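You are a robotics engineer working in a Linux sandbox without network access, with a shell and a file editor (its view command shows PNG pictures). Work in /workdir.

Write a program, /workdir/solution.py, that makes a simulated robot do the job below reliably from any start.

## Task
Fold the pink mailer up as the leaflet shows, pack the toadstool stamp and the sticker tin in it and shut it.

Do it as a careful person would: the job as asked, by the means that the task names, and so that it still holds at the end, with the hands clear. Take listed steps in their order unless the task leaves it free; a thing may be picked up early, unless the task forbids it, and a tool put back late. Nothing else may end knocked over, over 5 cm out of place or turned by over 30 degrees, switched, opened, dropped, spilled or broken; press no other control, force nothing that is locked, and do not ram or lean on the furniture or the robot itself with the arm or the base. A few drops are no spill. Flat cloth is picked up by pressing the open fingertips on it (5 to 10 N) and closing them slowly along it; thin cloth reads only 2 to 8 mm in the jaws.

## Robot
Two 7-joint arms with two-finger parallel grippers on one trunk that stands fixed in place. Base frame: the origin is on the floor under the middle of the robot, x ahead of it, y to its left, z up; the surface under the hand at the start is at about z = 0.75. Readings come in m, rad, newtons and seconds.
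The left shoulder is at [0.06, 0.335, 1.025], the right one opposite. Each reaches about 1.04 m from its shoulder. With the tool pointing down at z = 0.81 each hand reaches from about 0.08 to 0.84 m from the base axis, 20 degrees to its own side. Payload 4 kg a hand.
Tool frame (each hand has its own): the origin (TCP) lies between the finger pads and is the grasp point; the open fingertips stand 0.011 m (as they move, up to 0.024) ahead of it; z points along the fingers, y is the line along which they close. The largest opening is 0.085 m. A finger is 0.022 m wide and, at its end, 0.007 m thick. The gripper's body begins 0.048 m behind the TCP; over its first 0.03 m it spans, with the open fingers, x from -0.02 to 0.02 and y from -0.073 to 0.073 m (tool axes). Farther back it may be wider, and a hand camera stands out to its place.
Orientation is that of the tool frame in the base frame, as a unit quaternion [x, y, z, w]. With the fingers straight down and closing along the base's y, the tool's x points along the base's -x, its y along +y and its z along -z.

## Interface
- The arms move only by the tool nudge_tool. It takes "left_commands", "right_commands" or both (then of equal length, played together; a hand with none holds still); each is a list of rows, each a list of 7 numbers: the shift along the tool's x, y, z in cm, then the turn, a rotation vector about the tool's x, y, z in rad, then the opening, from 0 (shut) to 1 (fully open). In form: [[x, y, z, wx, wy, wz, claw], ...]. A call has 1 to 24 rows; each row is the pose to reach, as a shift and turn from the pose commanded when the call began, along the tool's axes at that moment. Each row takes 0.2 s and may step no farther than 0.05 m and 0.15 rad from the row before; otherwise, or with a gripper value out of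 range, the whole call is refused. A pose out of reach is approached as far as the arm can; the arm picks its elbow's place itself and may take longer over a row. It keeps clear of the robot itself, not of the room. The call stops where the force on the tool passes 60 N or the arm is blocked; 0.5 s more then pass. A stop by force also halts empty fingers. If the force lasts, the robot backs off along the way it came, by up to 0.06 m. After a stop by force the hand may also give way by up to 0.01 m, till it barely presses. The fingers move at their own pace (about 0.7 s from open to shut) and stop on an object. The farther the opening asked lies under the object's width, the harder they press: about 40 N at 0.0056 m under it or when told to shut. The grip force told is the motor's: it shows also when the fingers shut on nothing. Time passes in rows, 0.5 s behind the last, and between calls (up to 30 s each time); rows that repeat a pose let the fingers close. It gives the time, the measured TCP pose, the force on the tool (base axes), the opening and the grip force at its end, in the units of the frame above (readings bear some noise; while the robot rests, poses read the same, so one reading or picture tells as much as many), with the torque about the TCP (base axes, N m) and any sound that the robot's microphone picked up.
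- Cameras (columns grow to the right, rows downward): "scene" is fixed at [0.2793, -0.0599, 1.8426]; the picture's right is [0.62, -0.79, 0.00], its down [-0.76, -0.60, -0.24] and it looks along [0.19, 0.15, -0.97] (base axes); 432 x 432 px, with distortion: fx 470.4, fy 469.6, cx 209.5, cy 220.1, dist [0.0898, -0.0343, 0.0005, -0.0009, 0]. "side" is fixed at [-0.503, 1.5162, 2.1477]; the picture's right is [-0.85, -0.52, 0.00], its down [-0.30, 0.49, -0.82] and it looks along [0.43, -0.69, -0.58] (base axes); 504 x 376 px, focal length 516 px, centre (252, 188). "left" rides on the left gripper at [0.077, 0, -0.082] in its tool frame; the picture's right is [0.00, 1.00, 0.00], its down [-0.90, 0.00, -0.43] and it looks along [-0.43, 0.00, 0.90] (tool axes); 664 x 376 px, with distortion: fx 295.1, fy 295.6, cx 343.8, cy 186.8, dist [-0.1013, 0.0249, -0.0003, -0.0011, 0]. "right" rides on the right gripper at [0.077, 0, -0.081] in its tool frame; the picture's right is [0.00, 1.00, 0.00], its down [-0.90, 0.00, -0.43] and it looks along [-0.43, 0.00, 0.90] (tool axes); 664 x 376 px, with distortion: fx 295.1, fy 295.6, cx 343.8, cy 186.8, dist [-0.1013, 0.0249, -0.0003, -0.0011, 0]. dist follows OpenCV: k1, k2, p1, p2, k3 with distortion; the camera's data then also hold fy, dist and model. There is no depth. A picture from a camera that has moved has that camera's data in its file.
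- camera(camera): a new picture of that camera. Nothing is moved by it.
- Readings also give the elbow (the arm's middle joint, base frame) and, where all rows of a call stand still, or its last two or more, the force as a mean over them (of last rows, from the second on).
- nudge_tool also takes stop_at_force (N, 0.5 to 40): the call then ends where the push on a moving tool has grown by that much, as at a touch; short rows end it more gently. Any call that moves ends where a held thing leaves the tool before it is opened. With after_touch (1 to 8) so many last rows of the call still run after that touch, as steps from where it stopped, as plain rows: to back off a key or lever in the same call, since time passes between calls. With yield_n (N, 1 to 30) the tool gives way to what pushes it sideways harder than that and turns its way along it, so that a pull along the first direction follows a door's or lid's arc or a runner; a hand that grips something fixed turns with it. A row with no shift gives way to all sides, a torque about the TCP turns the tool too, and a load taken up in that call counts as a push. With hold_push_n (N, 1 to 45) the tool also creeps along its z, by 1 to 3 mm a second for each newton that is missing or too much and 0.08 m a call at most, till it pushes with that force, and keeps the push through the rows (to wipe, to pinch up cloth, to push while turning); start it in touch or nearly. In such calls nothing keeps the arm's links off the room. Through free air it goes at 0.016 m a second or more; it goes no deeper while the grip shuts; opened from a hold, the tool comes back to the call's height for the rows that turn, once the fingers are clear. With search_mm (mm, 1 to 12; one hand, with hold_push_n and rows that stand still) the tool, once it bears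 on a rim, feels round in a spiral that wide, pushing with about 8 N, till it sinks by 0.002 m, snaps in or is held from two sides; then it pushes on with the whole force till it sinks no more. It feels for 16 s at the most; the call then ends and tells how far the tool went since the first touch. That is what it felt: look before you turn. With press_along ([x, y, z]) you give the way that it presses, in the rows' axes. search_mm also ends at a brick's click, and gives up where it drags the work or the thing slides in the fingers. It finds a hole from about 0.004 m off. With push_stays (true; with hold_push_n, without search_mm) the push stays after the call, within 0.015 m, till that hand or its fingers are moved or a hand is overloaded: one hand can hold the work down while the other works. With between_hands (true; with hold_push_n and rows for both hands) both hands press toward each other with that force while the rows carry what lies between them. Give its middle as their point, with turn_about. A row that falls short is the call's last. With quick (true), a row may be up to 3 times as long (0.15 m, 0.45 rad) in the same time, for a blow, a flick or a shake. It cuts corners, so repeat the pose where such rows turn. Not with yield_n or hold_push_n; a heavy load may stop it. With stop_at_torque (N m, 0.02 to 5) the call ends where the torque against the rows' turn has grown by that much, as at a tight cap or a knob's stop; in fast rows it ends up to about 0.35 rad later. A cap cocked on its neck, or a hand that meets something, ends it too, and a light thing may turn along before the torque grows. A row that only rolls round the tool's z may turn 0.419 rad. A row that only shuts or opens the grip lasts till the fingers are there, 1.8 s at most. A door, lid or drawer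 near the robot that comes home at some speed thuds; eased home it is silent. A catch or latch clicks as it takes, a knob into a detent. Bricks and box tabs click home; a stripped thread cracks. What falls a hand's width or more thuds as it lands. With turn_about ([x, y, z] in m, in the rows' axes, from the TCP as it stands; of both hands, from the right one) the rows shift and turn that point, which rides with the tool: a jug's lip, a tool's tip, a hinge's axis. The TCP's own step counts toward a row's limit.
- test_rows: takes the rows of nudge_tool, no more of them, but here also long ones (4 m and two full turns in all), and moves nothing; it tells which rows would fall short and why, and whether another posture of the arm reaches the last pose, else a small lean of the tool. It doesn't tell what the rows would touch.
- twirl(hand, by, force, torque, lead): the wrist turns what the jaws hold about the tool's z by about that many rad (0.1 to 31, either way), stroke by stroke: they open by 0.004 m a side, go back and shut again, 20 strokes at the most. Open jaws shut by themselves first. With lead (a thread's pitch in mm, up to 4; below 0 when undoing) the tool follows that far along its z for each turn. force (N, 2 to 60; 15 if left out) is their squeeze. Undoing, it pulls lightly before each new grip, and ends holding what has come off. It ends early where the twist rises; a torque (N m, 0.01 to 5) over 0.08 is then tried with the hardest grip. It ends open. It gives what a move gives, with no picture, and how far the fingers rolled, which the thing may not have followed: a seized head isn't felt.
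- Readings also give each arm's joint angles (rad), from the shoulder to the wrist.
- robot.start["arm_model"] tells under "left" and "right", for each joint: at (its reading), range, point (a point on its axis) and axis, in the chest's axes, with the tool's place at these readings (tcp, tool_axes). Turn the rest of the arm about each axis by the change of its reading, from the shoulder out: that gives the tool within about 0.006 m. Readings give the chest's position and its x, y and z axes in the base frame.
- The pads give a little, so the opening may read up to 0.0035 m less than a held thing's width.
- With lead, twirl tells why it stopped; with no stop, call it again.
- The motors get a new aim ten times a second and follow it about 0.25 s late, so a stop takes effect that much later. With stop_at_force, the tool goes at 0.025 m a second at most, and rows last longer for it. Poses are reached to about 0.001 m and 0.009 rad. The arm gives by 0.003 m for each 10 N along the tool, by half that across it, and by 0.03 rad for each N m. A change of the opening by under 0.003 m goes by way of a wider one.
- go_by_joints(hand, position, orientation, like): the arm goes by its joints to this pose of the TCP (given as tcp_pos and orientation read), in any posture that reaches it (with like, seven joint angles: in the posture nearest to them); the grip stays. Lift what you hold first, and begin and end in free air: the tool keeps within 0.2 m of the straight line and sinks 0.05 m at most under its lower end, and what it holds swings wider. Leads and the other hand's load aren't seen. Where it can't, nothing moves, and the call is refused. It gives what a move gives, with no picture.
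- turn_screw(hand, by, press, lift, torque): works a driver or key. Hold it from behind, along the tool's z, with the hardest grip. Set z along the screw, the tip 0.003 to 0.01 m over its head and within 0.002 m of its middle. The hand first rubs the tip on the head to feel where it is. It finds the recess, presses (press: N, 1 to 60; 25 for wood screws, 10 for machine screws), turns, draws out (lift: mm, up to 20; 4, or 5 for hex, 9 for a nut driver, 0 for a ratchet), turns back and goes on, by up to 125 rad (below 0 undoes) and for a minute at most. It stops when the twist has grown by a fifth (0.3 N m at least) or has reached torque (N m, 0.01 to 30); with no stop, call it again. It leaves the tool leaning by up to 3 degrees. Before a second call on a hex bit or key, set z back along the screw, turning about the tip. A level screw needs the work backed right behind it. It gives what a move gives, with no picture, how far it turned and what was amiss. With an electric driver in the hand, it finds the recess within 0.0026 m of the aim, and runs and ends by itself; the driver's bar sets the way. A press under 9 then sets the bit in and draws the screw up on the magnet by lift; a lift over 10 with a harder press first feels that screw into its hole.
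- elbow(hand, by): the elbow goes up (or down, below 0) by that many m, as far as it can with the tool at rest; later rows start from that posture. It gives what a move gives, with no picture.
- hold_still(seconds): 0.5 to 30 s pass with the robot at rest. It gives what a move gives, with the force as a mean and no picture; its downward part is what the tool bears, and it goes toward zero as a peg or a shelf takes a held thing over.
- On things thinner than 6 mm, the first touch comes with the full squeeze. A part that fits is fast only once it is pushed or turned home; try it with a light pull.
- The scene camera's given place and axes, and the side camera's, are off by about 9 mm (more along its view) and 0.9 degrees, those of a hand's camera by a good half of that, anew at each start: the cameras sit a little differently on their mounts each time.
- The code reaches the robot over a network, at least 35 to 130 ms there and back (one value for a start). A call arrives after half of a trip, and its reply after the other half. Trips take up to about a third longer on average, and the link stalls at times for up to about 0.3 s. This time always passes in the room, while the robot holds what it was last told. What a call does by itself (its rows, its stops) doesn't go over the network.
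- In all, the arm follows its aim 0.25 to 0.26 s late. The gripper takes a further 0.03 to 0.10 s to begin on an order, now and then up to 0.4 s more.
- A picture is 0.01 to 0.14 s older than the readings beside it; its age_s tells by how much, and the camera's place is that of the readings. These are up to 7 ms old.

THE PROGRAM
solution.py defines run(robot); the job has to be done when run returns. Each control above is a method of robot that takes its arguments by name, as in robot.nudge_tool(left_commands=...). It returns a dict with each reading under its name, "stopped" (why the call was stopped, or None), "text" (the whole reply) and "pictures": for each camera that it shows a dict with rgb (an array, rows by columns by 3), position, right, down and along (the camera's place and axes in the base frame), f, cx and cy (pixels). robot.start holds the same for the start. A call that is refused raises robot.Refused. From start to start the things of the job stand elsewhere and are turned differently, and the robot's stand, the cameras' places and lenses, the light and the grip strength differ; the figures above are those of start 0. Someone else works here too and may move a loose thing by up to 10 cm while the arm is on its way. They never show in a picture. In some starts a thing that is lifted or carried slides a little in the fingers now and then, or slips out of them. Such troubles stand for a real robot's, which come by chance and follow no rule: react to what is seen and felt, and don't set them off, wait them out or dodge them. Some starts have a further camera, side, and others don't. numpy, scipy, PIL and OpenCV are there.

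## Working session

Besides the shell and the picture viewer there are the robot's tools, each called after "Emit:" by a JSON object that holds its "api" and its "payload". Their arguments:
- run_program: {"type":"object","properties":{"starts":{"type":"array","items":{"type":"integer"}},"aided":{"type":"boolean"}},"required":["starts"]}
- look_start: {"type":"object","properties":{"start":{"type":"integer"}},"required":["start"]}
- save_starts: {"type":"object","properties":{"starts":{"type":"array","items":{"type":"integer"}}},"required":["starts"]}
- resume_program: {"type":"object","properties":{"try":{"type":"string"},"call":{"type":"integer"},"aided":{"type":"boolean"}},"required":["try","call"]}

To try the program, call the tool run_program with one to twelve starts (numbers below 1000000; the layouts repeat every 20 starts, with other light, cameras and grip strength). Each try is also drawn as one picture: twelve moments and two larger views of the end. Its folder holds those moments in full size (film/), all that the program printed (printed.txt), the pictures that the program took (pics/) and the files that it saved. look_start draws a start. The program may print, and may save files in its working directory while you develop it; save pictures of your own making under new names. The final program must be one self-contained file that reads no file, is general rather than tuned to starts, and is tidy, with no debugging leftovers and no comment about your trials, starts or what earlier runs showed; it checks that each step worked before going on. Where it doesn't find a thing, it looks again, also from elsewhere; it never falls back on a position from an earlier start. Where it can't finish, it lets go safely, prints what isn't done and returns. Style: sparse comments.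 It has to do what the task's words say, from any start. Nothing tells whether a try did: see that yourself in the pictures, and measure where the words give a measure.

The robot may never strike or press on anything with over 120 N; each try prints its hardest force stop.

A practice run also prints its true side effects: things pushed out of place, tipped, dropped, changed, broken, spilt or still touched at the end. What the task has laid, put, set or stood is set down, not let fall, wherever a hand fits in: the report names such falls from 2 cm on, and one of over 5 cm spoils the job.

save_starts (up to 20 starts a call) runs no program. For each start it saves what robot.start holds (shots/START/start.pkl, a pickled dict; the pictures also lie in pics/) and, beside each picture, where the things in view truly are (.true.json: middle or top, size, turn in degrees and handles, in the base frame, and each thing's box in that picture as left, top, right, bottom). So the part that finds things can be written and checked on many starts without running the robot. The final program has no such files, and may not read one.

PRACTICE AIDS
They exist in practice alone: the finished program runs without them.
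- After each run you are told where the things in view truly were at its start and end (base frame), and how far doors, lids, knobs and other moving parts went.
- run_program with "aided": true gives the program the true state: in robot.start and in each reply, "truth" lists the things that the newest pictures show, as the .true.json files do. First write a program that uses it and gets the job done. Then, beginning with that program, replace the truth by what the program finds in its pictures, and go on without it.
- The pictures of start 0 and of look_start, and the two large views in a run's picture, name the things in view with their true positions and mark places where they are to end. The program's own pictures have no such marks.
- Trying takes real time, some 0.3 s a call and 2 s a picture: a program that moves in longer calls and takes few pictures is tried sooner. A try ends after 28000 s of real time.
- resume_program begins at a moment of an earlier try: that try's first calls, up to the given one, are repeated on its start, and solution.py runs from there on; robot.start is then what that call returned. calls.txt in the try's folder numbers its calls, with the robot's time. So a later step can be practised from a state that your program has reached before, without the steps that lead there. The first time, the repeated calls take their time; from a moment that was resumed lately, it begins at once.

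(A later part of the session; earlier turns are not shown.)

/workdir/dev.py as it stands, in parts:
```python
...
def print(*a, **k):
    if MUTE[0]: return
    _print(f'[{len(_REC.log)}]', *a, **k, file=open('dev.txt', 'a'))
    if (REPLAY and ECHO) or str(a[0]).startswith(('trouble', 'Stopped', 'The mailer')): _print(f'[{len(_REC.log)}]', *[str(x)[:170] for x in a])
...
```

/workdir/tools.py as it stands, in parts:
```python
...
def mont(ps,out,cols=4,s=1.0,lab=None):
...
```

```bash
cd /workdir && cat eyes.py
```

```text
CREASES = [name for name in PANELS if name != 'base']


def rim(outline, spacing=7.0):
    """Points along a panel's outline, and the outward normal at each."""
    points, normals = [], []
    following = np.roll(outline, -1, axis=0)
    sense = np.sign(np.cross(outline, following)[:, 2].sum())
    for a, b in zip(outline, following):
        length = np.linalg.norm(b - a)
        n = int(length / spacing)
        points += [a + (b - a) * (i + 0.5) / n for i in range(n)]
        normals += [np.cross(b - a, W) * sense / length] * n
    return np.reshape(points, (-1, 3)), np.reshape(normals, (-1, 3))


RIMS = {name: rim(panel[3]) for name, panel in PANELS.items()}


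def posed(state):
    """Each panel's place in the room (m). A state is x, y (mm), the turn and the crease angles."""
    frame = Frame(*state[:2] / 1000, state[2])
    return {name: (frame.R @ R / 1000, frame.to_world(t))
            for name, (R, t) in placements(dict(zip(CREASES, state[3:]))).items()}


def sample(image, pixels):
    pixels = np.float32(pixels).reshape(len(pixels), -1, 2)
    return cv2.remap(np.float32(image), pixels, None, cv2.INTER_LINEAR)


def opened(mask, size):
    return cv2.morphologyEx(np.uint8(mask), cv2.MORPH_OPEN, np.ones((size, size))) > 0


class Camera:
    def __init__(self, on_hand):
        self.on_hand = on_hand
        self.wood = None
        self.shift, self.tilt = np.zeros(3), np.zeros(3)


class View:
    """A picture, with its colours taken relative to the table's."""

    def __init__(self, camera, picture):
        self.camera = camera
        self.position = vec(*picture['position'])
        self.axes = np.array([picture[key] for key in ('right', 'down', 'along')])
        self.focal = vec(picture['f'], picture.get('fy', picture['f']))
        self.centre = vec(picture['cx'], picture['cy'])
        self.lens = vec(*picture.get('dist', np.zeros(5)))
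        rgb = cv2.GaussianBlur(np.float32(picture['rgb']), (0, 0), 0.7) + 2
        if camera.wood is None:
            camera.wood = self.table_colour(rgb)
        red, green, blue = cv2.split(rgb / camera.wood)
        warm, cool = np.log(red / green), np.log(blue / green)
        self.cool = cool
        self.glow = red - green + 0.45 * (blue - green)
        self.rosy = (warm + 0.45 * cool) * (red > 45)
        self.pink = (self.rosy > 0.15) & (cool > 0.15)
        self.wood = self.without_things((abs(self.rosy) < 0.18) & (cool < 0.13) & (green > 40))
        self.teal = (self.rosy < -0.16) & (warm < -0.24)
        # White paper speaks against the leaflet's pink drawings; from above, white may be an arm.
        paper = opened((abs(self.rosy) < 0.1) & (cool > 0.2) & (green > 60), 3) & camera.on_hand
        self.votes = np.float32(self.pink - 2.0 * self.wood - paper)

    def table_colour(self, rgb):
        grid = np.mgrid[0.33:0.66:0.01, -0.5:0.5:0.01, TABLE:1].reshape(3, -1).T
        colours = sample(rgb, self.project(grid))[:, 0]
        colours = colours[(colours[:, 1] > 50) & (colours[:, 0] < 252)]
        if len(colours) < 50:
            raise Failed('a camera does not show the table')
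        colours /= colours[:, 1:2]
        return np.median(colours[colours[:, 2] < np.percentile(colours[:, 2], 10) + 0.07], axis=0)

    def without_things(self, mask):
        """The mask less its patches that are no larger than the wooden stamp."""
        _, labels, boxes, _ = cv2.connectedComponentsWithStats(np.uint8(mask), connectivity=4)
        return mask & (boxes[labels, cv2.CC_STAT_AREA] > (0.07 * self.focal[0] / (self.position[2] - TABLE)) ** 2)

    def project(self, points):
        c = (points - self.position) @ self.axes.T
        c = c + np.cross(self.camera.tilt, c) + self.camera.shift
        x, y = c[:, :2].T / np.maximum(c[:, 2], 0.03)
        k1, k2, p1, p2, _ = self.lens
        r = np.minimum(x * x + y * y, 2.5)
        k = 1 + k1 * r + k2 * r * r + 2 * (p1 * y + p2 * x)
        return np.c_[x * k + p2 * r, y * k + p1 * r] * self.focal + self.centre

    def on_level(self, pixels, z):
        rays = cv2.undistortPoints(((pixels - self.centre) / self.focal)[:, None], np.eye(3), self.lens)[:, 0]
        rays = np.c_[rays, np.ones(len(rays))]
        rays = (rays - np.cross(self.camera.tilt, rays)) @ self.axes
        eye = self.position - self.camera.shift @ self.axes
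        return eye + rays * (z - eye[2]) / np.minimum(rays[:, 2:], -0.05)

    def silhouette(self, placed):
        corners = [PANELS[name][3] @ R.T + t for name, (R, t) in placed.items()]
        pixels = np.int32(self.project(np.vstack(corners)) * 8)
        mask = np.zeros(self.pink.shape, np.uint8)
        for polygon in np.split(pixels, np.cumsum([len(c) for c in corners[:-1]])):
            cv2.fillPoly(mask, [polygon], 1, shift=3)
        return mask

    def edges(self, placed, reach):
        """Pairs points of the model's outline with the nearest border between pink and wood."""
        found, mask = {}, self.silhouette(placed)
        offsets = np.arange(-reach - 1, reach + 1.1, 0.5)
        for name, (R, t) in placed.items():
            points, normals = RIMS[name]
            sight = (self.position - t) @ R * 1e6 - points
            facing = sight[:, 2] / np.linalg.norm(sight, axis=1)
            points = points + np.outer(np.sign(facing), W) * CARD / 2
            at, out, side = (self.project((points + d) @ R.T + t) for d in (0, normals, np.cross(W, normals)))
            across = (side - at)[:, ::-1] * (1, -1)
            across *= np.sign(np.sum(across * (out - at), axis=1))[:, None]
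            across /= np.linalg.norm(across, axis=1)[:, None] + 1e-9
            profile = sample(self.glow, at[:, None] + across[:, None] * offsets[:, None])
            fall = profile[:, :-2] - profile[:, 2:]
            rows, i = np.arange(len(at)), np.argmax(fall[:, 1:-1], axis=1) + 1
            a, b, c = (fall[rows, i + k] for k in (-1, 0, 1))
            border = at + across * (offsets[i + 1] + (c - a) / (4 * np.maximum(2 * b - a - c, 1e-3)))[:, None]
            good = ((abs(facing) > 0.12) & (b >= a) & (b >= c) & (b > 5) & (sample(mask, at + 4 * across)[:, 0] == 0)
                    & (sample(self.pink, border - 2 * across)[:, 0] > 0.5)
                    & (sample(self.wood, border + 4 * across)[:, 0] > 0.5))
            found[name] = points[good], across[good], border[good]
        _, across, border = (np.vstack(part) for part in zip(*found.values()))

        def misses(placed):
            points = np.vstack([found[name][0] @ R.T + t for name, (R, t) in placed.items()])
            return np.sum((self.project(points) - border) * across, axis=1)
        return misses

    def cut_edges(self):
        """The card's cut edges, where they show as pale lines on the pink."""
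        lines = cv2.morphologyEx(self.glow, cv2.MORPH_BLACKHAT, np.ones((7, 7)))
        return cv2.GaussianBlur(np.clip(lines - 4, 0, 20), (0, 0), 1.5)

    def patches(self, mask, z):
        """The pixels and the moments (mm) of each small patch, taken to lie at that height."""
        count, labels, boxes, _ = cv2.connectedComponentsWithStats(np.uint8(mask))
        for i in range(1, count):
            if 20 < boxes[i, cv2.CC_STAT_AREA] < 12000:
                hull = cv2.convexHull(cv2.findNonZero(np.uint8(labels == i)))[:, 0]
                yield labels == i, cv2.moments(np.float32(self.on_level(hull, z)[:, :2] * 1000))

    def tins(self):
        for patch, m in self.patches(self.teal, TABLE + TIN.height / 2000):
            if 1600 < m['m00'] < 4500:
                yield patch.sum(), Frame(*vec(m['m10'], m['m01']) / m['m00'] / 1000)

    def stamps(self):
        """The toadstool's red cap is a half disc that lies along the stamp, just off its middle."""
        for patch, m in self.patches(self.rosy > 0.2, TABLE + STAMP.height / 1000):
            if not 140 < m['m00'] < 400 or self.glow[patch].mean() < 25 or self.cool[patch].mean() > 0.29:
                continue
            spreads, axes = np.linalg.eigh(np.array([[m['mu20'], m['mu11']], [m['mu11'], m['mu02']]]) / m['m00'])
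            if 6 < spreads[0] < 20 and 21 < spreads[1] < 58:
                x, y = axes[:, 0]
                skew = m['mu30'] * x ** 3 + 3 * m['mu21'] * x * x * y + 3 * m['mu12'] * x * y * y + m['mu03'] * y ** 3
                middle = vec(m['m10'], m['m01']) / m['m00'] - axes[:, 0] * np.sign(skew) * 5
                yield self.glow[patch].sum(), Frame(*middle / 1000, np.degrees(np.arctan2(x, -y)))

    def rubber_faces(self):
        """A stamp that has tumbled over shows its plain red rubber."""
        for patch, m in self.patches((self.rosy > 0.3) & (self.rosy - 1.45 * self.cool > 0.15),
                                     TABLE + STAMP.height / 1000):
            if 600 < m['m00'] < 2800 and self.glow[patch].mean() > 40:
                turn = np.degrees(np.arctan2(2 * m['mu11'], m['mu20'] - m['mu02'])) / 2
                yield self.glow[patch].sum() / 8, Frame(*vec(m['m10'], m['m01']) / m['m00'] / 1000, turn)

    def sightings(self, thing):
        if thing.round:
            return self.tins()
        return [*self.stamps(), *(self.rubber_faces() if thing.may_have_tumbled else ())]


class Eyes:
    def __init__(self, robot):
        self.robot = robot
        self.cameras = {name: Camera(name != 'scene') for name in ('scene', *NAME.values())}
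        self.state = np.zeros(3 + len(CREASES))
        self.views = []

    @property
    def frame(self):
        return Frame(*self.state[:2] / 1000, (self.state[2] + 180) % 360 - 180)

    @property
    def angles(self):
        return dict(zip(CREASES, self.state[3:]))

    def take(self, *names):
        return [View(self.cameras[name], self.robot.camera(camera=name)['pictures'][name]) for name in names]

    def look(self):
        self.views = self.take(*self.cameras)

    def cover(self, state):
        """The votes of the pixels within the model's silhouette."""
        placed = posed(state)
        return sum(float(np.vdot(view.votes, np.float32(view.silhouette(placed)))) for view in self.views)

    def agreement(self, views):
        """The share of pink among the pink and wooden pixels within the model's silhouette."""
        masks = [cv2.erode(view.silhouette(posed(self.state)), np.ones((3, 3))) > 0 for view in views]
        pink = sum(view.pink[mask].sum() for view, mask in zip(views, masks))
        wood = sum(view.wood[mask].sum() for view, mask in zip(views, masks))
        return pink / (pink + wood + 1), pink

    def climb(self, state, steps):
        """Slides and turns the model while that covers more pink."""
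        best = self.cover(state)
        moves = np.eye(len(state))[:3] * vec(1, 1, 0.4)[:, None]
        for step in steps:
            for _ in range(12):
                before = best
                for move in (*moves, *-moves):
                    score = self.cover(state + step * move)
                    if score > best:
                        best, state = score, state + step * move
                if best == before:
                    break
        return state

    def search(self, state):
        """Tries the model all round the pink that lies on the table."""
        points = np.vstack([view.on_level(np.argwhere(view.pink)[::11, ::-1], TABLE) for view in self.views])
        points = points[(points[:, 0] < 0.72) & (points[:, 0] > 0.15) & (abs(points[:, 1]) < 0.45)]
        if len(points) < 100:
            return state
        middle = Frame(*np.median(points, axis=0)[:2])
        guesses = [np.r_[(middle.origin - Frame(0, 0, turn).R @ (0, 0.05, 0))[:2] * 1000, turn, state[3:]]
                   for turn in range(-180, 180, 15)]
        guesses = [self.climb(guess, (24, 12)) for guess in sorted(guesses, key=self.cover)[-5:]]
        return self.climb(max(guesses, key=self.cover), (6, 3))

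    def scan(self, name, angles, score):
        trials = np.tile(self.state, (len(angles), 1))
        trials[:, 3 + CREASES.index(name)] = angles
        self.state = max(trials, key=score)

    def trace(self, name):
        """Reads a flap's angle off its cut edges, where it stands in front of other pink."""
        lines = [view.cut_edges() for view in self.views]

        def score(state):
            R, t = posed(state)[name]
            points = RIMS[name][0] @ R.T + t
            return sum(sample(line, view.project(points)).sum() for line, view in zip(lines, self.views))
        self.scan(name, np.arange(20, 131, 2), score)

    def refine(self, spread):
        """Fits the model's outline to the borders in the pictures."""
        prior = self.state
        for reach in (8, 4, 2):
            edges = [view.edges(posed(self.state), reach) for view in self.views]

            def misses(state):
                placed = posed(state)
                return np.concatenate([softened(edge(placed), reach / 3) for edge in edges]
                                      + [(state - prior) / spread])
            self.state = solve(misses, self.state)

    def find_blank(self):
        self.state = self.search(self.state)
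        return self.agreement(self.views)[0] > 0.85

    def calibrate(self, views):
        """Fits the flat blank's place and the errors of the cameras' mounts to views from several sides."""
        cameras = list(self.cameras.values())

        def apply(x):
            self.state[:3] = x[:3]
            for camera, error in zip(cameras, x[3:].reshape(-1, 6)):
                camera.shift, camera.tilt = error[:3] * 0.008, error[3:] * 0.012
            return posed(self.state)

        x = np.r_[self.state[:3], np.zeros(6 * len(cameras))]
        for reach in (16, 12, 8, 4, 2):
            edges = [view.edges(apply(x), reach) for view in views]

            def misses(x):
                placed = apply(x)
                return np.concatenate([softened(edge(placed), reach / 3) for edge in edges] + [x[3:]])
            x = solve(misses, x)
        apply(x)
        return self.agreement(views)[0] > 0.99

    def follow(self, near, expected):
        """Finds the mailer's place and its creases' angles anew; `expected` tells which may have changed."""
        before = self.state
        prior = np.r_[near.origin[:2] * 1000, near.turn, [expected.get(*item) for item in self.angles.items()]]
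        ranges = dict(zip(CREASES, np.sort([before[3:], prior[3:]], axis=0).T))
        for free, lost, beyond, needed in ((expected, False, 20, 0.985), (expected, True, 20, 0.985),
                                           (CREASES, False, 20, 0.985), (CREASES, False, 130, 0.992)):
            self.state = self.search(prior) if lost else prior
            for steps in ((16, 8, 4), (4, 2)):
                self.state = self.climb(self.state, steps)
                for name in free:
                    low, high = np.clip(ranges[name] + (-beyond, beyond), -20, 110)
                    self.scan(name, np.arange(low, high + 1, 5),
                              lambda state: self.cover(state) - 3 * abs(state - prior)[3:].sum())
            self.refine(np.r_[50, 50, 20, [15 if name in free else 4 if abs(angle) > 8 else 1
                                           for name, angle in self.angles.items()]])
            share, count = self.agreement(self.views)
            if share > needed and count > 8000:
                for name in expected:
                    if name[0] == 'ear' and self.angles[name] > 20:
                        self.trace(name)
                return True
        self.state = before
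        return False

    def spot(self, thing, views):
        """Places the thing where the views show it best, and tells if they show it."""
        seen = [(quality, place, view.position) for view in views for quality, place in view.sightings(thing)
                if 0.2 < place.origin[0] < 0.73 and abs(place.origin[1]) < 0.62]
        if seen:
            _, thing.place, thing.seen_from = max(seen, key=lambda item: item[0])
        return bool(seen)

    def mailer_moved(self):
        view, = self.take('scene')
        view.wood = view.without_things(opened(view.wood, 5))
        share, count = self.agreement([view])
        return share < 0.97 and count > 300


def softened(misses, scale):
    """Residuals whose squares grow slowly beyond the scale."""
    return np.sign(misses) * np.sqrt(np.log1p((misses / scale) ** 2)) * 0.4


def solve(misses, x):
    for _ in range(3):
        now = misses(x)
        J = np.array([(misses(x + d) - now) / 0.01 for d in np.eye(len(x)) * 0.01]).T
        x = x - np.linalg.lstsq(J, now, rcond=None)[0]
    return x
```

```bash
cd /workdir && cat job.py && cat model.py things.py
```

```text
WORK_PLACE = Frame(0.52, 0.07)
CLEARED = {RIGHT: (0.32, 0.37), LEFT: (0.385, 0.42)}
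SURVEY = Pose((150, 0, 270), (8, 0, 90)), Pose((200, 0, 250), (14, -4, 15))


class Job:
    def __init__(self, robot):
        self.robot = robot
        self.eyes = Eyes(robot)
        self.arms = Arms(robot, Frame(0.45, 0.02), self.watch)
        self.place = WORK_PLACE
        self.loose = [STAMP, TIN]
        self.wary, self.alarmed = True, False

    def angle(self, *name):
        return self.eyes.angles.get(name if len(name) > 1 else name[0], 0.0)

    def watch(self):
        if self.wary and self.eyes.mailer_moved():
            self.alarmed = True
            raise Failed('the mailer seems to have been moved')

    def look_round(self, found):
        """Looks again from elsewhere until something is found, and tells if it is."""
        arms = self.arms
        if found():
            return True
        arms.frame = Frame(0.48, 0.04)
        for pose in SURVEY:
            arms.move_both({s: [pose] for s in NAME}, step=42, turn=8)
            self.eyes.look()
            if success := found():
                break
        stand_by(arms, 0.48, 0.04)
        arms.frame = self.eyes.frame
        return success

    def look(self, expected={}, near=None):
        near = near or self.eyes.frame
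        stand_by(self.arms, *near.origin[:2])
        self.eyes.look()
        if not self.look_round(lambda: self.eyes.follow(near, expected)):
            raise Failed('the mailer cannot be made out')
        self.arms.frame = self.eyes.frame
        show(self)

    def find(self, thing):
        if not self.look_round(lambda: self.eyes.spot(thing, self.eyes.views)):
            raise Failed(f'the {thing.name} is not to be seen')
        return self.eyes.frame.to_local(thing.place.origin)

    def survey(self):
        """Finds the flat blank and trues the cameras on it."""
        arms, eyes = self.arms, self.eyes
        for _ in range(3):
            stand_by(arms, 0.45, 0.02)
            eyes.look()
            if not self.look_round(eyes.find_blank):
                continue
            views = eyes.views
            x, y, _ = eyes.frame.to_world((0, 50, 0))
            arms.frame = Frame(np.clip(x, 0.46, 0.52), np.clip(y, 0, 0.08))
            for pose in SURVEY:
                arms.move_both({s: [pose] for s in NAME}, step=42, turn=8)
                views = views + eyes.take(*NAME.values())
            if eyes.calibrate(views):
                for thing in self.loose:
                    eyes.spot(thing, views)
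                return self.look()
        raise Failed('the flat blank is not to be seen')

    def attempt(self, what, step, expected, near=None):
        print('>', what)
        before, self.alarmed = self.eyes.frame, False
        try:
            step()
        except Failed as trouble:
            print(f'trouble when trying to {what}: {trouble}')
            withdraw(self.arms)
        self.look(expected, near)
        # Where a move was only a reflection on the arm, the next attempt goes on regardless.
        self.wary = not self.alarmed or np.linalg.norm(self.eyes.frame.origin - before.origin) > 0.003

    def achieve(self, what, done, step, expected={}, tries=3, near=None, prepare=True):
        """Repeats a step until a look shows that it has worked."""
        for tried in range(tries + 1):
            if done():
                return
            if tried == tries:
                raise Failed(f'could not {what}')
            if prepare:
                self.prepare()
            self.attempt(what, step, expected, near)

    def in_place(self):
        frame = self.eyes.frame
        return np.linalg.norm(frame.origin - self.place.origin) < 0.025 and abs(frame.turn - self.place.turn) < 12

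    def free_place(self, thing):
        """Where to put a thing that lies in the way of the folding; None if it does not."""
        x, y, _ = thing.place.origin
        s = RIGHT if y < self.eyes.frame.origin[1] else LEFT
        edge = np.clip(0.3 - s * self.eyes.frame.to_world((0, 50, 0))[1], *CLEARED[s])
        if -s * y < edge:
            return Frame(np.clip(x, 0.43, 0.55), -s * (edge + 0.035))

    def prepare(self):
        """Clears the table round the mailer and slides it to where the hands work on it."""
        for thing in self.loose:
            def clear():
                if not self.eyes.spot(thing, self.eyes.views) and not thing.place:
                    self.find(thing)
                return not self.free_place(thing)
            self.achieve(f'move the {thing.name} out of the way', clear,
                         lambda: self.put_away(thing), tries=5, prepare=False)
        wall = self.angle('wall', BACK)
        if wall < 8:
            slide = lambda: slide_flat(self.arms, self.place)
        elif wall > 65 and self.angle('tuck') < 15:
            slide = lambda: slide_standing(self.arms, RIGHT if self.eyes.frame.turn < 0 else LEFT, self.place, wall)
        else:
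            return
        self.achieve('slide the mailer within reach', self.in_place, slide, near=self.place, prepare=False)

    def take(self, thing):
        """Looks at the thing from right above, or from other sides if it glares, and picks it up."""
        arms = self.arms
        s = RIGHT if thing.place.origin[1] < self.eyes.frame.origin[1] else LEFT
        for swivel, higher in ((0, 0), (70, 20), (35, 110)):
            arms.move(s, above(arms, s, thing, swivel).moved(w=higher), step=42, turn=8)
            if self.eyes.spot(thing, self.eyes.take(NAME[s])):
                pick(arms, s, thing)
                return s
        thing.place = None
        raise Failed(f'the {thing.name} is not where it was')

    def put_away(self, thing):
        s = self.take(thing)
        place = self.free_place(thing) or thing.place
        park(self.arms, s, thing, place)
        thing.place = place

    def fold_walls(self):
        arms = self.arms
        s = RIGHT if self.eyes.frame.turn < 0 else LEFT
        # The lid's far end is within reach only while the blank lies aslant.
        aslant = Frame(0.41, 0.05 * s, -54 * s)
        for e, label, hand, place in ((BACK, 'back', s, aslant), (FRONT, 'front', RIGHT, WORK_PLACE)):
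            self.place = place
            self.achieve(f'lift the {label} wall', lambda: self.angle('wall', e) > 25,
                         lambda: start_wall(arms, hand, e), {('wall', e): 43}, tries=4)
            self.achieve(f'stand the {label} wall up', lambda: self.angle('wall', e) > 75,
                         lambda: overfold_wall(arms, hand, e, self.angle('wall', e)),
                         {('wall', e): 84, ('ear', RIGHT, e): -15, ('ear', LEFT, e): -15})

    def fold_ears(self):
        for s in NAME:
            def open_ears():
                return [e for e in (BACK, FRONT) if self.angle('ear', s, e) < 70]
            self.achieve(f'fold the {NAME[s]} ears in', lambda: not open_ears(),
                         lambda: fold_ears(self.arms, s, open_ears()), {('ear', s, e): 89 for e in (BACK, FRONT)})

    def fold_sides(self):
        arms = self.arms
        for s in NAME:
            self.achieve(f'lift the {NAME[s]} outer wall', lambda: self.angle('outer', s) > 22,
                         lambda: start_side(arms, s), {('outer', s): 42}, tries=4)
        for s in NAME:
            self.lock_side(s)

    def lock_side(self, s):
        """Rolls the side in and presses it home; one that has not caught springs back and is taken up again."""
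        arms = self.arms
        expected = {('outer', s): 90, ('top', s): 86, ('inner', s): 94, ('wall', BACK): 89, ('wall', FRONT): 86}
        first = self.angle('outer', -s) < 80
        seated = False

        def roll():
            if first:
                hold_ear(arms, -s, self.angle('wall', BACK))
                if self.angle('wall', FRONT) < 85:
                    right_front_wall(arms, s)
            else:
                hold_wall(arms, -s, 0, -4)
            curled = self.angle('top', s) + self.angle('inner', s) > 60
            (gather_side if curled else roll_side)(arms, s, self.angle('outer', s))
            pinch_home(arms, s, by_ear=first)
            unpinch(arms, -s, 24 if first else 36)

        def step():
            nonlocal seated
            if self.angle('outer', s) > 80:
                seat_side(arms, s)
                seated = True
            else:
                seated = False
                roll()

        self.achieve(f'lock the {NAME[s]} inner wall', lambda: seated and self.angle('outer', s) > 80,
                     step, expected, tries=6)

    def pack_thing(self, thing, at):
        def inside():
            """Whether the line of sight to the thing goes in through the mailer's mouth."""
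            at, eye = self.find(thing) + thing.height * W, self.eyes.frame.to_local(thing.seen_from)
            u, v, _ = at + (eye - at) * (WALL - at[2]) / (eye[2] - at[2])
            return abs(u) < 82 and abs(v) < 52

        def step():
            u, v, _ = self.find(thing)
            if abs(u) < 215 + max(v, 0) / 2:
                draw_out(self.arms, RIGHT if u > 0 else LEFT, thing)
            else:
                put_inside(self.arms, self.take(thing), thing, at)

        self.achieve(f'pack the {thing.name}', inside, step, tries=7)

    def pack(self):
        """The stamp goes in first and is pushed to the left, which leaves room for the fingers round the tin."""
        self.loose = []
        self.pack_thing(STAMP, -14)
        self.achieve('make room for the tin', lambda: self.find(STAMP)[0] < -38,
                     lambda: push_aside(self.arms, LEFT, STAMP, 41))
        self.pack_thing(TIN, 18)

    def shut(self):
        arms = self.arms
        wings = {('wing', s): 91 for s in NAME}
        for _ in range(4):
            if self.angle('lid') < AJAR:
                self.achieve('raise the lid', lambda: self.angle('lid') < 12,
                             lambda: raise_lid(arms, RIGHT, self.angle('lid'), self.angle('tuck')),
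                             {'lid': 0, 'tuck': 30, **wings})
                for s in NAME:
                    self.achieve(f'fold the {NAME[s]} wing', lambda: self.angle('wing', s) > 80,
                                 lambda: fold_wing(arms, s), {('wing', s): 91})
                self.achieve('crease the tuck flap', lambda: self.angle('tuck') > 36,
                             lambda: crease_tuck(arms, RIGHT, self.angle('tuck')), {'tuck': 44})
            lean = self.angle('lid') + 1.5 * (self.angle('wall', BACK) - 89.5)
            self.attempt('shut the lid', lambda: shut_lid(arms, RIGHT, lean), {'lid': 91, 'tuck': 89, **wings})
            if self.angle('lid') > 75 and self.angle('lid') + self.angle('tuck') > 150:
                return
        raise Failed('the lid does not stay shut')


def run(robot):
    job = Job(robot)
    stages = [(job.survey, 'find the mailer'), (job.fold_walls, 'fold the front and back walls'),
              (job.fold_ears, 'fold the ears'), (job.fold_sides, 'fold the side walls'),
              (job.pack, 'pack the stamp and the tin'), (job.shut, 'shut the lid')]
    for i, (stage, _) in enumerate(stages):
        try:
            stage()
        except (Failed, robot.Refused) as trouble:
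            print(f'Stopped: {trouble}. Not done: ' + ', '.join(words for _, words in stages[i:]) + '.')
            with suppress(Failed, robot.Refused):
                withdraw(job.arms)
            return
    print('The mailer is folded, packed and shut.')


# The mailer's blank in mm: the base's middle is the origin, the lid lies toward +v.
CARD = 3.0
HALF_WIDTH, HALF_DEPTH, WALL = 88.3, 53.5, 59.0
EAR_HINGE, WING_HINGE, LID_HINGE, TUCK_HINGE, TUCK_END = 85.3, 77.5, 112.5, 216.0, 268.8
TOP_HINGE, INNER_HINGE, INNER_END = 147.3, 153.8, 213.0
FRONT, BACK = -1, 1


def blank_panels():
    """name: (parent, outward direction, distance of the crease, outline)"""
    def both(half, flip):
        return half + [tuple(np.multiply(p, flip)) for p in half[::-1]]

    notch = [(10.5 * cs(a)[0], 10.5 * cs(a)[1] - LID_HINGE) for a in (0, 36, 72)]
    corner = [(50.3 + 22 * cs(a)[0], TUCK_END - 22 + 22 * cs(a)[1]) for a in (0, 30, 60, 90)]
    ear = [(EAR_HINGE, 57), (131, 57), (134.5, 61), (134.5, 95), (110, 108.8), (EAR_HINGE, 110.7)]
    wing = [(WING_HINGE, 115), (85, 116), (93, 119.5), (101, 125.5), (109, 133.5), (117, 143.5),
            (127, 159), (127, 191.5), (WING_HINGE, 209)]
    outer = [(HALF_WIDTH, HALF_DEPTH), (93, 55), (TOP_HINGE, 55)]
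    inner = [(INNER_HINGE, 50.5), (211.3, 48), (211.3, 38), (213.8, 37), (213.8, 19.5), (211.3, 18.5)]
    panels = {
        'base': (None, W, 0, both([(HALF_WIDTH, -HALF_DEPTH), (HALF_WIDTH, HALF_DEPTH)], (-1, 1))),
        ('wall', FRONT): ('base', -V, HALF_DEPTH, both([(85.4, -HALF_DEPTH), (85.4, -LID_HINGE)] + notch, (-1, 1))),
        ('wall', BACK): ('base', V, HALF_DEPTH, both([(85.4, HALF_DEPTH), (85.4, LID_HINGE)], (-1, 1))),
        'lid': (('wall', BACK), V, LID_HINGE, both([(WING_HINGE, LID_HINGE), (WING_HINGE, TUCK_HINGE)], (-1, 1))),
        'tuck': ('lid', V, TUCK_HINGE, both([(72.3, TUCK_HINGE)] + corner, (-1, 1))),
    }
    for s in (RIGHT, LEFT):
        for e in (FRONT, BACK):
            panels['ear', s, e] = ('wall', e), s * U, EAR_HINGE, np.multiply(ear, (s, e))
        panels['wing', s] = 'lid', s * U, WING_HINGE, np.multiply(wing, (s, 1))
        panels['outer', s] = 'base', s * U, HALF_WIDTH, np.multiply(both(outer, (1, -1)), (s, 1))
        panels['top', s] = (('outer', s), s * U, TOP_HINGE,
                            np.multiply(both([(TOP_HINGE, 55), (INNER_HINGE, 50.5)], (1, -1)), (s, 1)))
        panels['inner', s] = ('top', s), s * U, INNER_HINGE, np.multiply(both(inner, (1, -1)), (s, 1))
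    return {name: (*p[:3], np.c_[p[3], np.full(len(p[3]), CARD / 2)]) for name, p in panels.items()}


PANELS = blank_panels()


def placements(angles):
    """Rotation and shift of each panel for the given crease angles."""
    placed = {'base': (np.eye(3), np.zeros(3))}
    for name, (parent, outward, distance, _) in PANELS.items():
        if parent:
            R, t = placed[parent]
            if angles.get(name):
                turn = rot(np.cross(outward, W), angles[name])
                crease = outward * distance + W * CARD / 2
                R, t = R @ turn, t + R @ (crease - turn @ crease)
            placed[name] = R, t
    return placed


class Thing:
    def __init__(self, name, length, width, height):
        self.name, self.length, self.width, self.height = name, length, width, height
        self.round = length == width
        self.place = self.seen_from = None
        self.may_have_tumbled = False


STAMP = Thing('toadstool stamp', 52, 40, 18)
TIN = Thing('sticker tin', 52, 52, 17)
```

```bash
cd /workdir && cat tools.py && python3 -c "
from PIL import Image
import numpy as np
ims=[Image.open('runs/060_start125/pics/'+n).convert('RGB') for n in ['003_scene.png','004_right.png','005_left.png']]
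W=Image.new('RGB',(664*2,376+432))
W.paste(ims[0],(0,0));W.paste(Image.open('runs/060_start125/pics/000_side.png'),(500,0));W.paste(ims[1],(0,432));W.paste(ims[2],(664,432))
W.save('pics/s125.png')
"; cat /tmp/fp.py
```

```text
import cv2, numpy as np, pickle, json, glob
def up(p,out,s=3,box=None):
    im=cv2.imread(p)
    if box: im=im[box[1]:box[3],box[0]:box[2]]
    cv2.imwrite(out,cv2.resize(im,None,fx=s,fy=s,interpolation=cv2.INTER_CUBIC))
def mont(ps,out,cols=4,s=1.0,lab=None):
    ims=[cv2.imread(p) if isinstance(p,str) else p for p in ps]
    ims=[cv2.resize(i,None,fx=s,fy=s,interpolation=cv2.INTER_AREA if s<1 else cv2.INTER_CUBIC) for i in ims]
    h=max(i.shape[0] for i in ims);w=max(i.shape[1] for i in ims)
    rows=(len(ims)+cols-1)//cols
    M=np.zeros((rows*h,cols*w,3),np.uint8)
    for k,i in enumerate(ims):
        i=i.copy()
        cv2.putText(i,str(lab[k] if lab else k),(3,16),0,0.55,(0,255,255),2)
        M[k//cols*h:k//cols*h+i.shape[0],k%cols*w:k%cols*w+i.shape[1]]=i
    cv2.imwrite(out,M)
import glob,pickle,sys
exec(open('core.py').read()); exec(open('model.py').read()); exec(open('things.py').read()); exec(open('eyes.py').read())
def ev(d,lo,step):
    D=pickle.load(open(d+'/log.pkl','rb')); cams={n:Camera(n!='scene') for n in ('scene','left','right')}
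    out=[];k=0;seen=set()
    for i,(n,kw,r) in enumerate(D['log']):
        if n!='camera' or isinstance(r,str): continue
        name=kw['camera']
        if name in seen and i<lo: continue
        k+=1
        if name in seen and k%step: continue
        seen.add(name)
        v=View(cams[name],r['pictures'][name])
        for q,p in v.rubber_faces():
            if .2<p.origin[0]<.73 and abs(p.origin[1])<.62: out.append((i+1,name[0],int(q),p.origin[:2].round(3).tolist(),round(p.turn)))
    print(d[5:],out[:6],len(out))
ev('runs/057_start110',360,1)
for d in sorted(glob.glob('runs/054_start*'))+sorted(glob.glob('runs/045_start*')): ev(d,270,2)
```

View /workdir/pics/s125.png

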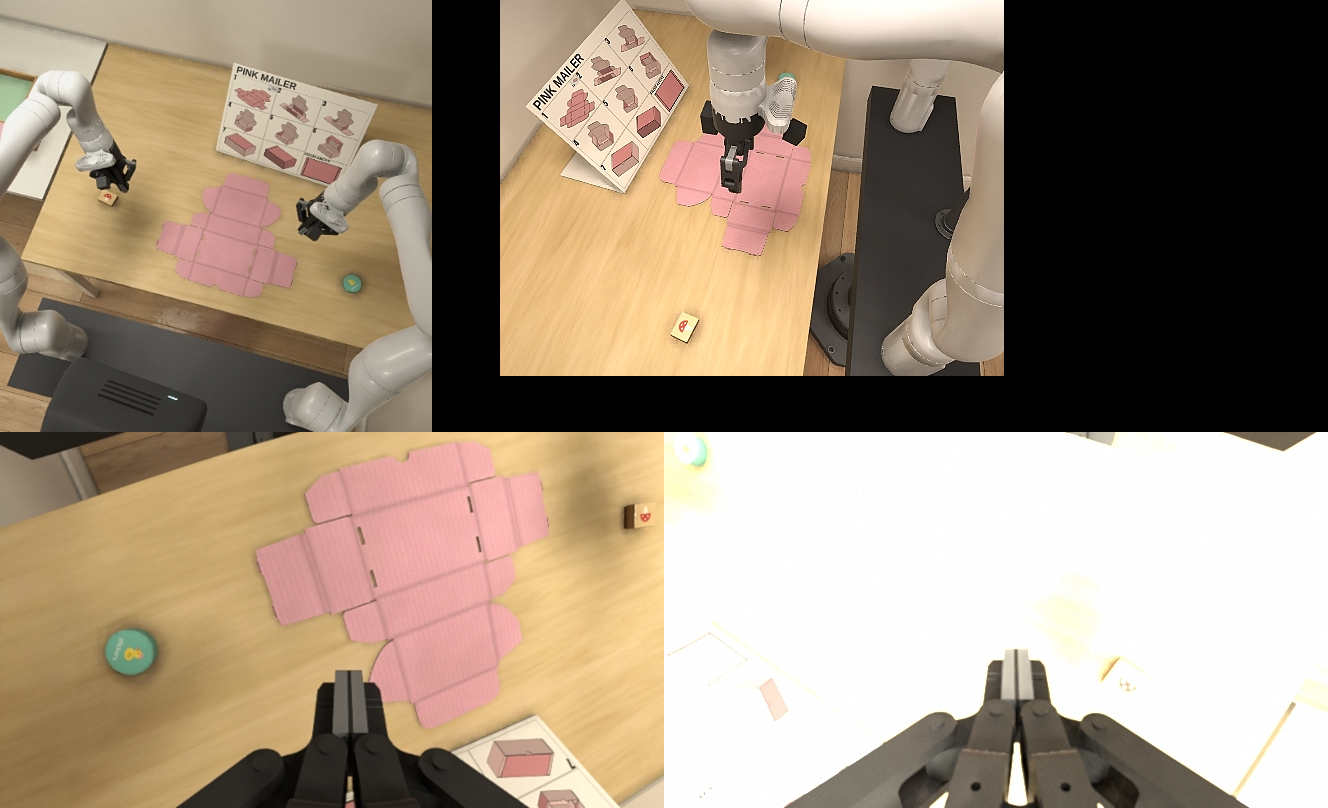

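```bash
cd /workdir && python3 -c "
from tools import *
mont(['runs/060_start125/pics/000_left.png','runs/060_start125/pics/000_right.png','runs/060_start125/pics/005_left.png','runs/060_start125/pics/000_scene.png'],'pics/s125b.png',cols=2)
"; cat runs/060_start125/pics/005_left.json; echo; cat runs/060_start125/pics/000_left.json; echo; cat runs/060_start125/calls.txt; cat runs/060_start125/printed.txt | head -50
python3 - <<'E'
import glob,cv2,numpy as np,collections
res=[]
for d in sorted(glob.glob('/workdir/runs/0[3-6]*')):
    for f in sorted(glob.glob(d+'/pics/*.png')):
        im=cv2.imread(f,cv2.IMREAD_REDUCED_COLOR_4)
        if im is None: continue
        res.append(((im.min(2)>248).mean(),(im.max(2)>251).mean(),im.mean(),f))
print(len(res))
res.sort(reverse=True)
for r in res[:25]: print('%.3f %.3f %.0f %s'%r)
res.sort(key=lambda r:-r[1])
print()
for r in res[:25]: print('%.3f %.3f %.0f %s'%r)
res.sort(key=lambda r:r[2])
print()
for r in res[:10]: print('%.3f %.3f %.0f %s'%r)
E
```

```text
{"position": [0.4103, 0.2657, 1.1153], "right": [-0.3345, 0.9194, -0.2072], "down": [0.9196, 0.3664, 0.1412], "along": [0.2058, -0.1433, -0.9681], "f": 295.1, "cx": 343.8, "cy": 186.8, "fy": 295.6, "dist": [-0.1013, 0.0249, -0.0003, -0.0011, 0], "model": "radial", "age_s": 0.05}
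{"position": [0.3488, 0.1735, 1.1603], "right": [0.0005, 1.0, -0.0], "down": [0.9034, -0.0005, 0.4287], "along": [0.4287, -0.0002, -0.9034], "f": 295.1, "cx": 343.8, "cy": 186.8, "fy": 295.6, "dist": [-0.1013, 0.0249, -0.0003, -0.0011, 0], "model": "radial", "age_s": 0.036}
1 1.4 s elbow
2 3.2 s nudge_tool
3 3.4 s camera
4 3.5 s camera
5 3.7 s camera
~^^^^^^^^^^^^^^^^^
  File "solution.py", line 1238, in look_round
    if found():
       ~~~~~^^
  File "solution.py", line 631, in find_blank
    self.state = self.search(self.state)
                 ~~~~~~~~~~~^^^^^^^^^^^^
  File "solution.py", line 593, in search
    points = np.vstack([view.on_level(np.argwhere(view.pink)[::11, ::-1], TABLE) for view in self.views])
                        ~~~~~~~~~~~~~^^^^^^^^^^^^^^^^^^^^^^^^^^^^^^^^^^^^^^^^^^^
  File "solution.py", line 456, in on_level
    rays = cv2.undistortPoints(((pixels - self.centre) / self.focal)[:, None], np.eye(3), self.lens)[:, 0]
           ~~~~~~~~~~~~~~~~~~~^^^^^^^^^^^^^^^^^^^^^^^^^^^^^^^^^^^^^^^^^^^^^^^^^^^^^^^^^^^^^^^^^^^^^^
cv2.error: OpenCV(4.12.0) /io/opencv/modules/calib3d/src/undistort.dispatch.cpp:347: error: (-215:Assertion failed) CV_IS_MAT(_src) && CV_IS_MAT(_dst) && (_src->rows == 1 || _src->cols == 1) && (_dst->rows == 1 || _dst->cols == 1) && _src->cols + _src->rows - 1 == _dst->rows + _dst->cols - 1 && (CV_MAT_TYPE(_src->type) == CV_32FC2 || CV_MAT_TYPE(_src->type) == CV_64FC2) && (CV_MAT_TYPE(_dst->type) == CV_32FC2 || CV_MAT_TYPE(_dst->type) == CV_64FC2) in function 'cvUndistortPointsInternal'


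END 426,-31 -2 t0 
8607
0.802 0.856 232 /workdir/runs/060_start125/pics/005_left.png
0.797 0.874 235 /workdir/runs/060_start125/pics/000_left.png
0.072 0.155 158 /workdir/runs/054_start107/pics/386_scene.png
0.068 0.164 160 /workdir/runs/054_start107/pics/063_scene.png
0.068 0.219 165 /workdir/runs/054_start107/pics/124_scene.png
0.068 0.070 138 /workdir/runs/054_start107/pics/463_scene.png
0.067 0.084 147 /workdir/runs/054_start107/pics/465_scene.png
0.066 0.224 183 /workdir/runs/040_start66/pics/133_left.png
0.066 0.232 168 /workdir/runs/054_start107/pics/065_scene.png
0.065 0.206 180 /workdir/runs/040_start66/pics/335_left.png
0.064 0.118 150 /workdir/runs/054_start107/pics/384_scene.png
0.064 0.177 161 /workdir/runs/054_start107/pics/288_scene.png
0.063 0.277 174 /workdir/runs/033_start52/pics/255_left.png
0.061 0.210 165 /workdir/runs/054_start107/pics/126_scene.png
0.060 0.192 161 /workdir/runs/054_start107/pics/413_scene.png
0.060 0.192 181 /workdir/runs/041_start66/pics/151_left.png
0.058 0.188 160 /workdir/runs/054_start107/pics/443_scene.png
0.058 0.214 165 /workdir/runs/054_start107/pics/103_scene.png
0.057 0.193 161 /workdir/runs/054_start107/pics/445_scene.png
0.056 0.209 164 /workdir/runs/054_start107/pics/101_scene.png
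0.056 0.180 159 /workdir/runs/054_start107/pics/411_scene.png
0.056 0.154 159 /workdir/runs/054_start107/pics/286_scene.png
0.055 0.129 168 /workdir/runs/060_start127/pics/328_left.png
0.054 0.176 162 /workdir/runs/054_start107/pics/318_scene.png
0.053 0.174 160 /workdir/runs/054_start107/pics/359_scene.png

0.797 0.874 235 /workdir/runs/060_start125/pics/000_left.png
0.802 0.856 232 /workdir/runs/060_start125/pics/005_left.png
0.031 0.629 199 /workdir/runs/045_start81/pics/458_left.png
0.009 0.555 191 /workdir/runs/045_start81/pics/344_left.png
0.031 0.531 191 /workdir/runs/033_start50/pics/137_left.png
0.000 0.510 180 /workdir/runs/033_start50/pics/017_left.png
0.000 0.473 166 /workdir/runs/045_start81/pics/022_left.png
0.017 0.464 172 /workdir/runs/056_start122/pics/071_right.png
0.006 0.460 187 /workdir/runs/045_start81/pics/239_left.png
0.000 0.447 175 /workdir/runs/033_start50/pics/025_left.png
0.000 0.442 172 /workdir/runs/045_start81/pics/034_left.png
0.033 0.434 180 /workdir/runs/056_start122/pics/133_right.png
0.018 0.412 169 /workdir/runs/056_start122/pics/038_right.png
0.016 0.408 174 /workdir/runs/056_start122/pics/000_right.png
0.001 0.404 163 /workdir/runs/033_start50/pics/013_left.png
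0.000 0.401 180 /workdir/runs/045_start93/pics/021_right.png
0.018 0.397 167 /workdir/runs/056_start122/pics/018_right.png
0.024 0.395 182 /workdir/runs/033_start50/pics/345_left.png
0.017 0.388 159 /workdir/runs/045_start81/pics/011_left.png
0.000 0.380 181 /workdir/runs/045_start81/pics/263_left.png
0.000 0.378 178 /workdir/runs/045_start81/pics/126_left.png
0.000 0.377 169 /workdir/runs/045_start81/pics/015_left.png
0.000 0.376 181 /workdir/runs/045_start81/pics/162_left.png
0.000 0.372 178 /workdir/runs/045_start93/pics/333_right.png
0.029 0.369 171 /workdir/runs/056_start122/pics/332_right.png

0.000 0.000 78 /workdir/runs/060_start129/pics/010_right.png
0.000 0.000 84 /workdir/runs/033_start51/pics/019_right.png
0.000 0.000 85 /workdir/runs/060_start129/pics/102_right.png
0.000 0.000 85 /workdir/runs/060_start129/pics/331_right.png
0.000 0.000 86 /workdir/runs/060_start129/pics/342_right.png
0.000 0.000 86 /workdir/runs/045_start80/pics/008_left.png
0.000 0.000 86 /workdir/runs/060_start129/pics/014_right.png
0.000 0.000 87 /workdir/runs/060_start129/pics/374_right.png
0.000 0.000 87 /workdir/runs/060_start130/pics/008_right.png
0.000 0.000 88 /workdir/runs/060_start129/pics/386_right.png
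```

View /workdir/pics/s125b.png

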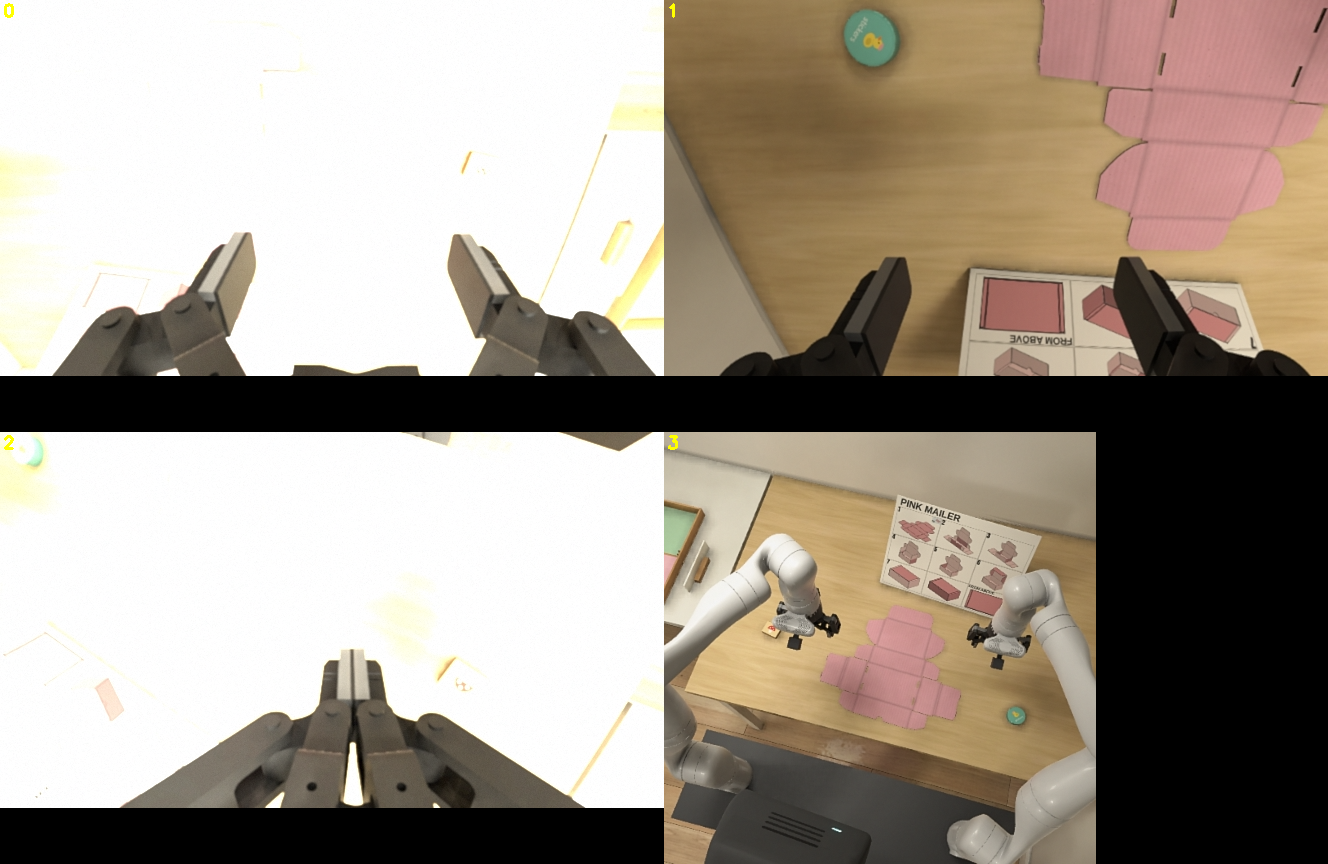

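Emit:
{"api": "save_starts", "payload": {"starts": [1000,1001,1002,1003,1004,1005,1006,1007,1008,1009,1010,1011,1012,1013,1014,1015,1016,1017,1018,1019]}}

```text
shots/1000: start.pkl, pics/000_scene.true.json, pics/000_right.true.json, pics/000_left.true.json, pics/000_side.true.json
shots/1001: start.pkl, pics/000_scene.true.json, pics/000_right.true.json, pics/000_left.true.json, pics/000_side.true.json
shots/1002: start.pkl, pics/000_scene.true.json, pics/000_right.true.json, pics/000_left.true.json, pics/000_side.true.json
shots/1003: start.pkl, pics/000_scene.true.json, pics/000_right.true.json, pics/000_left.true.json, pics/000_side.true.json
shots/1004: start.pkl, pics/000_scene.true.json, pics/000_right.true.json, pics/000_left.true.json, pics/000_side.true.json
shots/1005: start.pkl, pics/000_scene.true.json, pics/000_right.true.json, pics/000_left.true.json, pics/000_side.true.json
shots/1006: start.pkl, pics/000_scene.true.json, pics/000_right.true.json, pics/000_left.true.json, pics/000_side.true.json
shots/1007: start.pkl, pics/000_scene.true.json, pics/000_right.true.json, pics/000_left.true.json, pics/000_side.true.json
shots/1008: start.pkl, pics/000_scene.true.json, pics/000_right.true.json, pics/000_left.true.json, pics/000_side.true.json
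shots/1009: start.pkl, pics/000_scene.true.json, pics/000_right.true.json, pics/000_left.true.json, pics/000_side.true.json
shots/1010: start.pkl, pics/000_scene.true.json, pics/000_right.true.json, pics/000_left.true.json, pics/000_side.true.json
shots/1011: start.pkl, pics/000_scene.true.json, pics/000_right.true.json, pics/000_left.true.json, pics/000_side.true.json
shots/1012: start.pkl, pics/000_scene.true.json, pics/000_right.true.json, pics/000_left.true.json, pics/000_side.true.json
shots/1013: start.pkl, pics/000_scene.true.json, pics/000_right.true.json, pics/000_left.true.json, pics/000_side.true.json
shots/1014: start.pkl, pics/000_scene.true.json, pics/000_right.true.json, pics/000_left.true.json, pics/000_side.true.json
shots/1015: start.pkl, pics/000_scene.true.json, pics/000_right.true.json, pics/000_left.true.json, pics/000_side.true.json
shots/1016: start.pkl, pics/000_scene.true.json, pics/000_right.true.json, pics/000_left.true.json, pics/000_side.true.json
shots/1017: start.pkl, pics/000_scene.true.json, pics/000_right.true.json, pics/000_left.true.json, pics/000_side.true.json
shots/1018: start.pkl, pics/000_scene.true.json, pics/000_right.true.json, pics/000_left.true.json, pics/000_side.true.json
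shots/1019: start.pkl, pics/000_scene.true.json, pics/000_right.true.json, pics/000_left.true.json, pics/000_side.true.json
```

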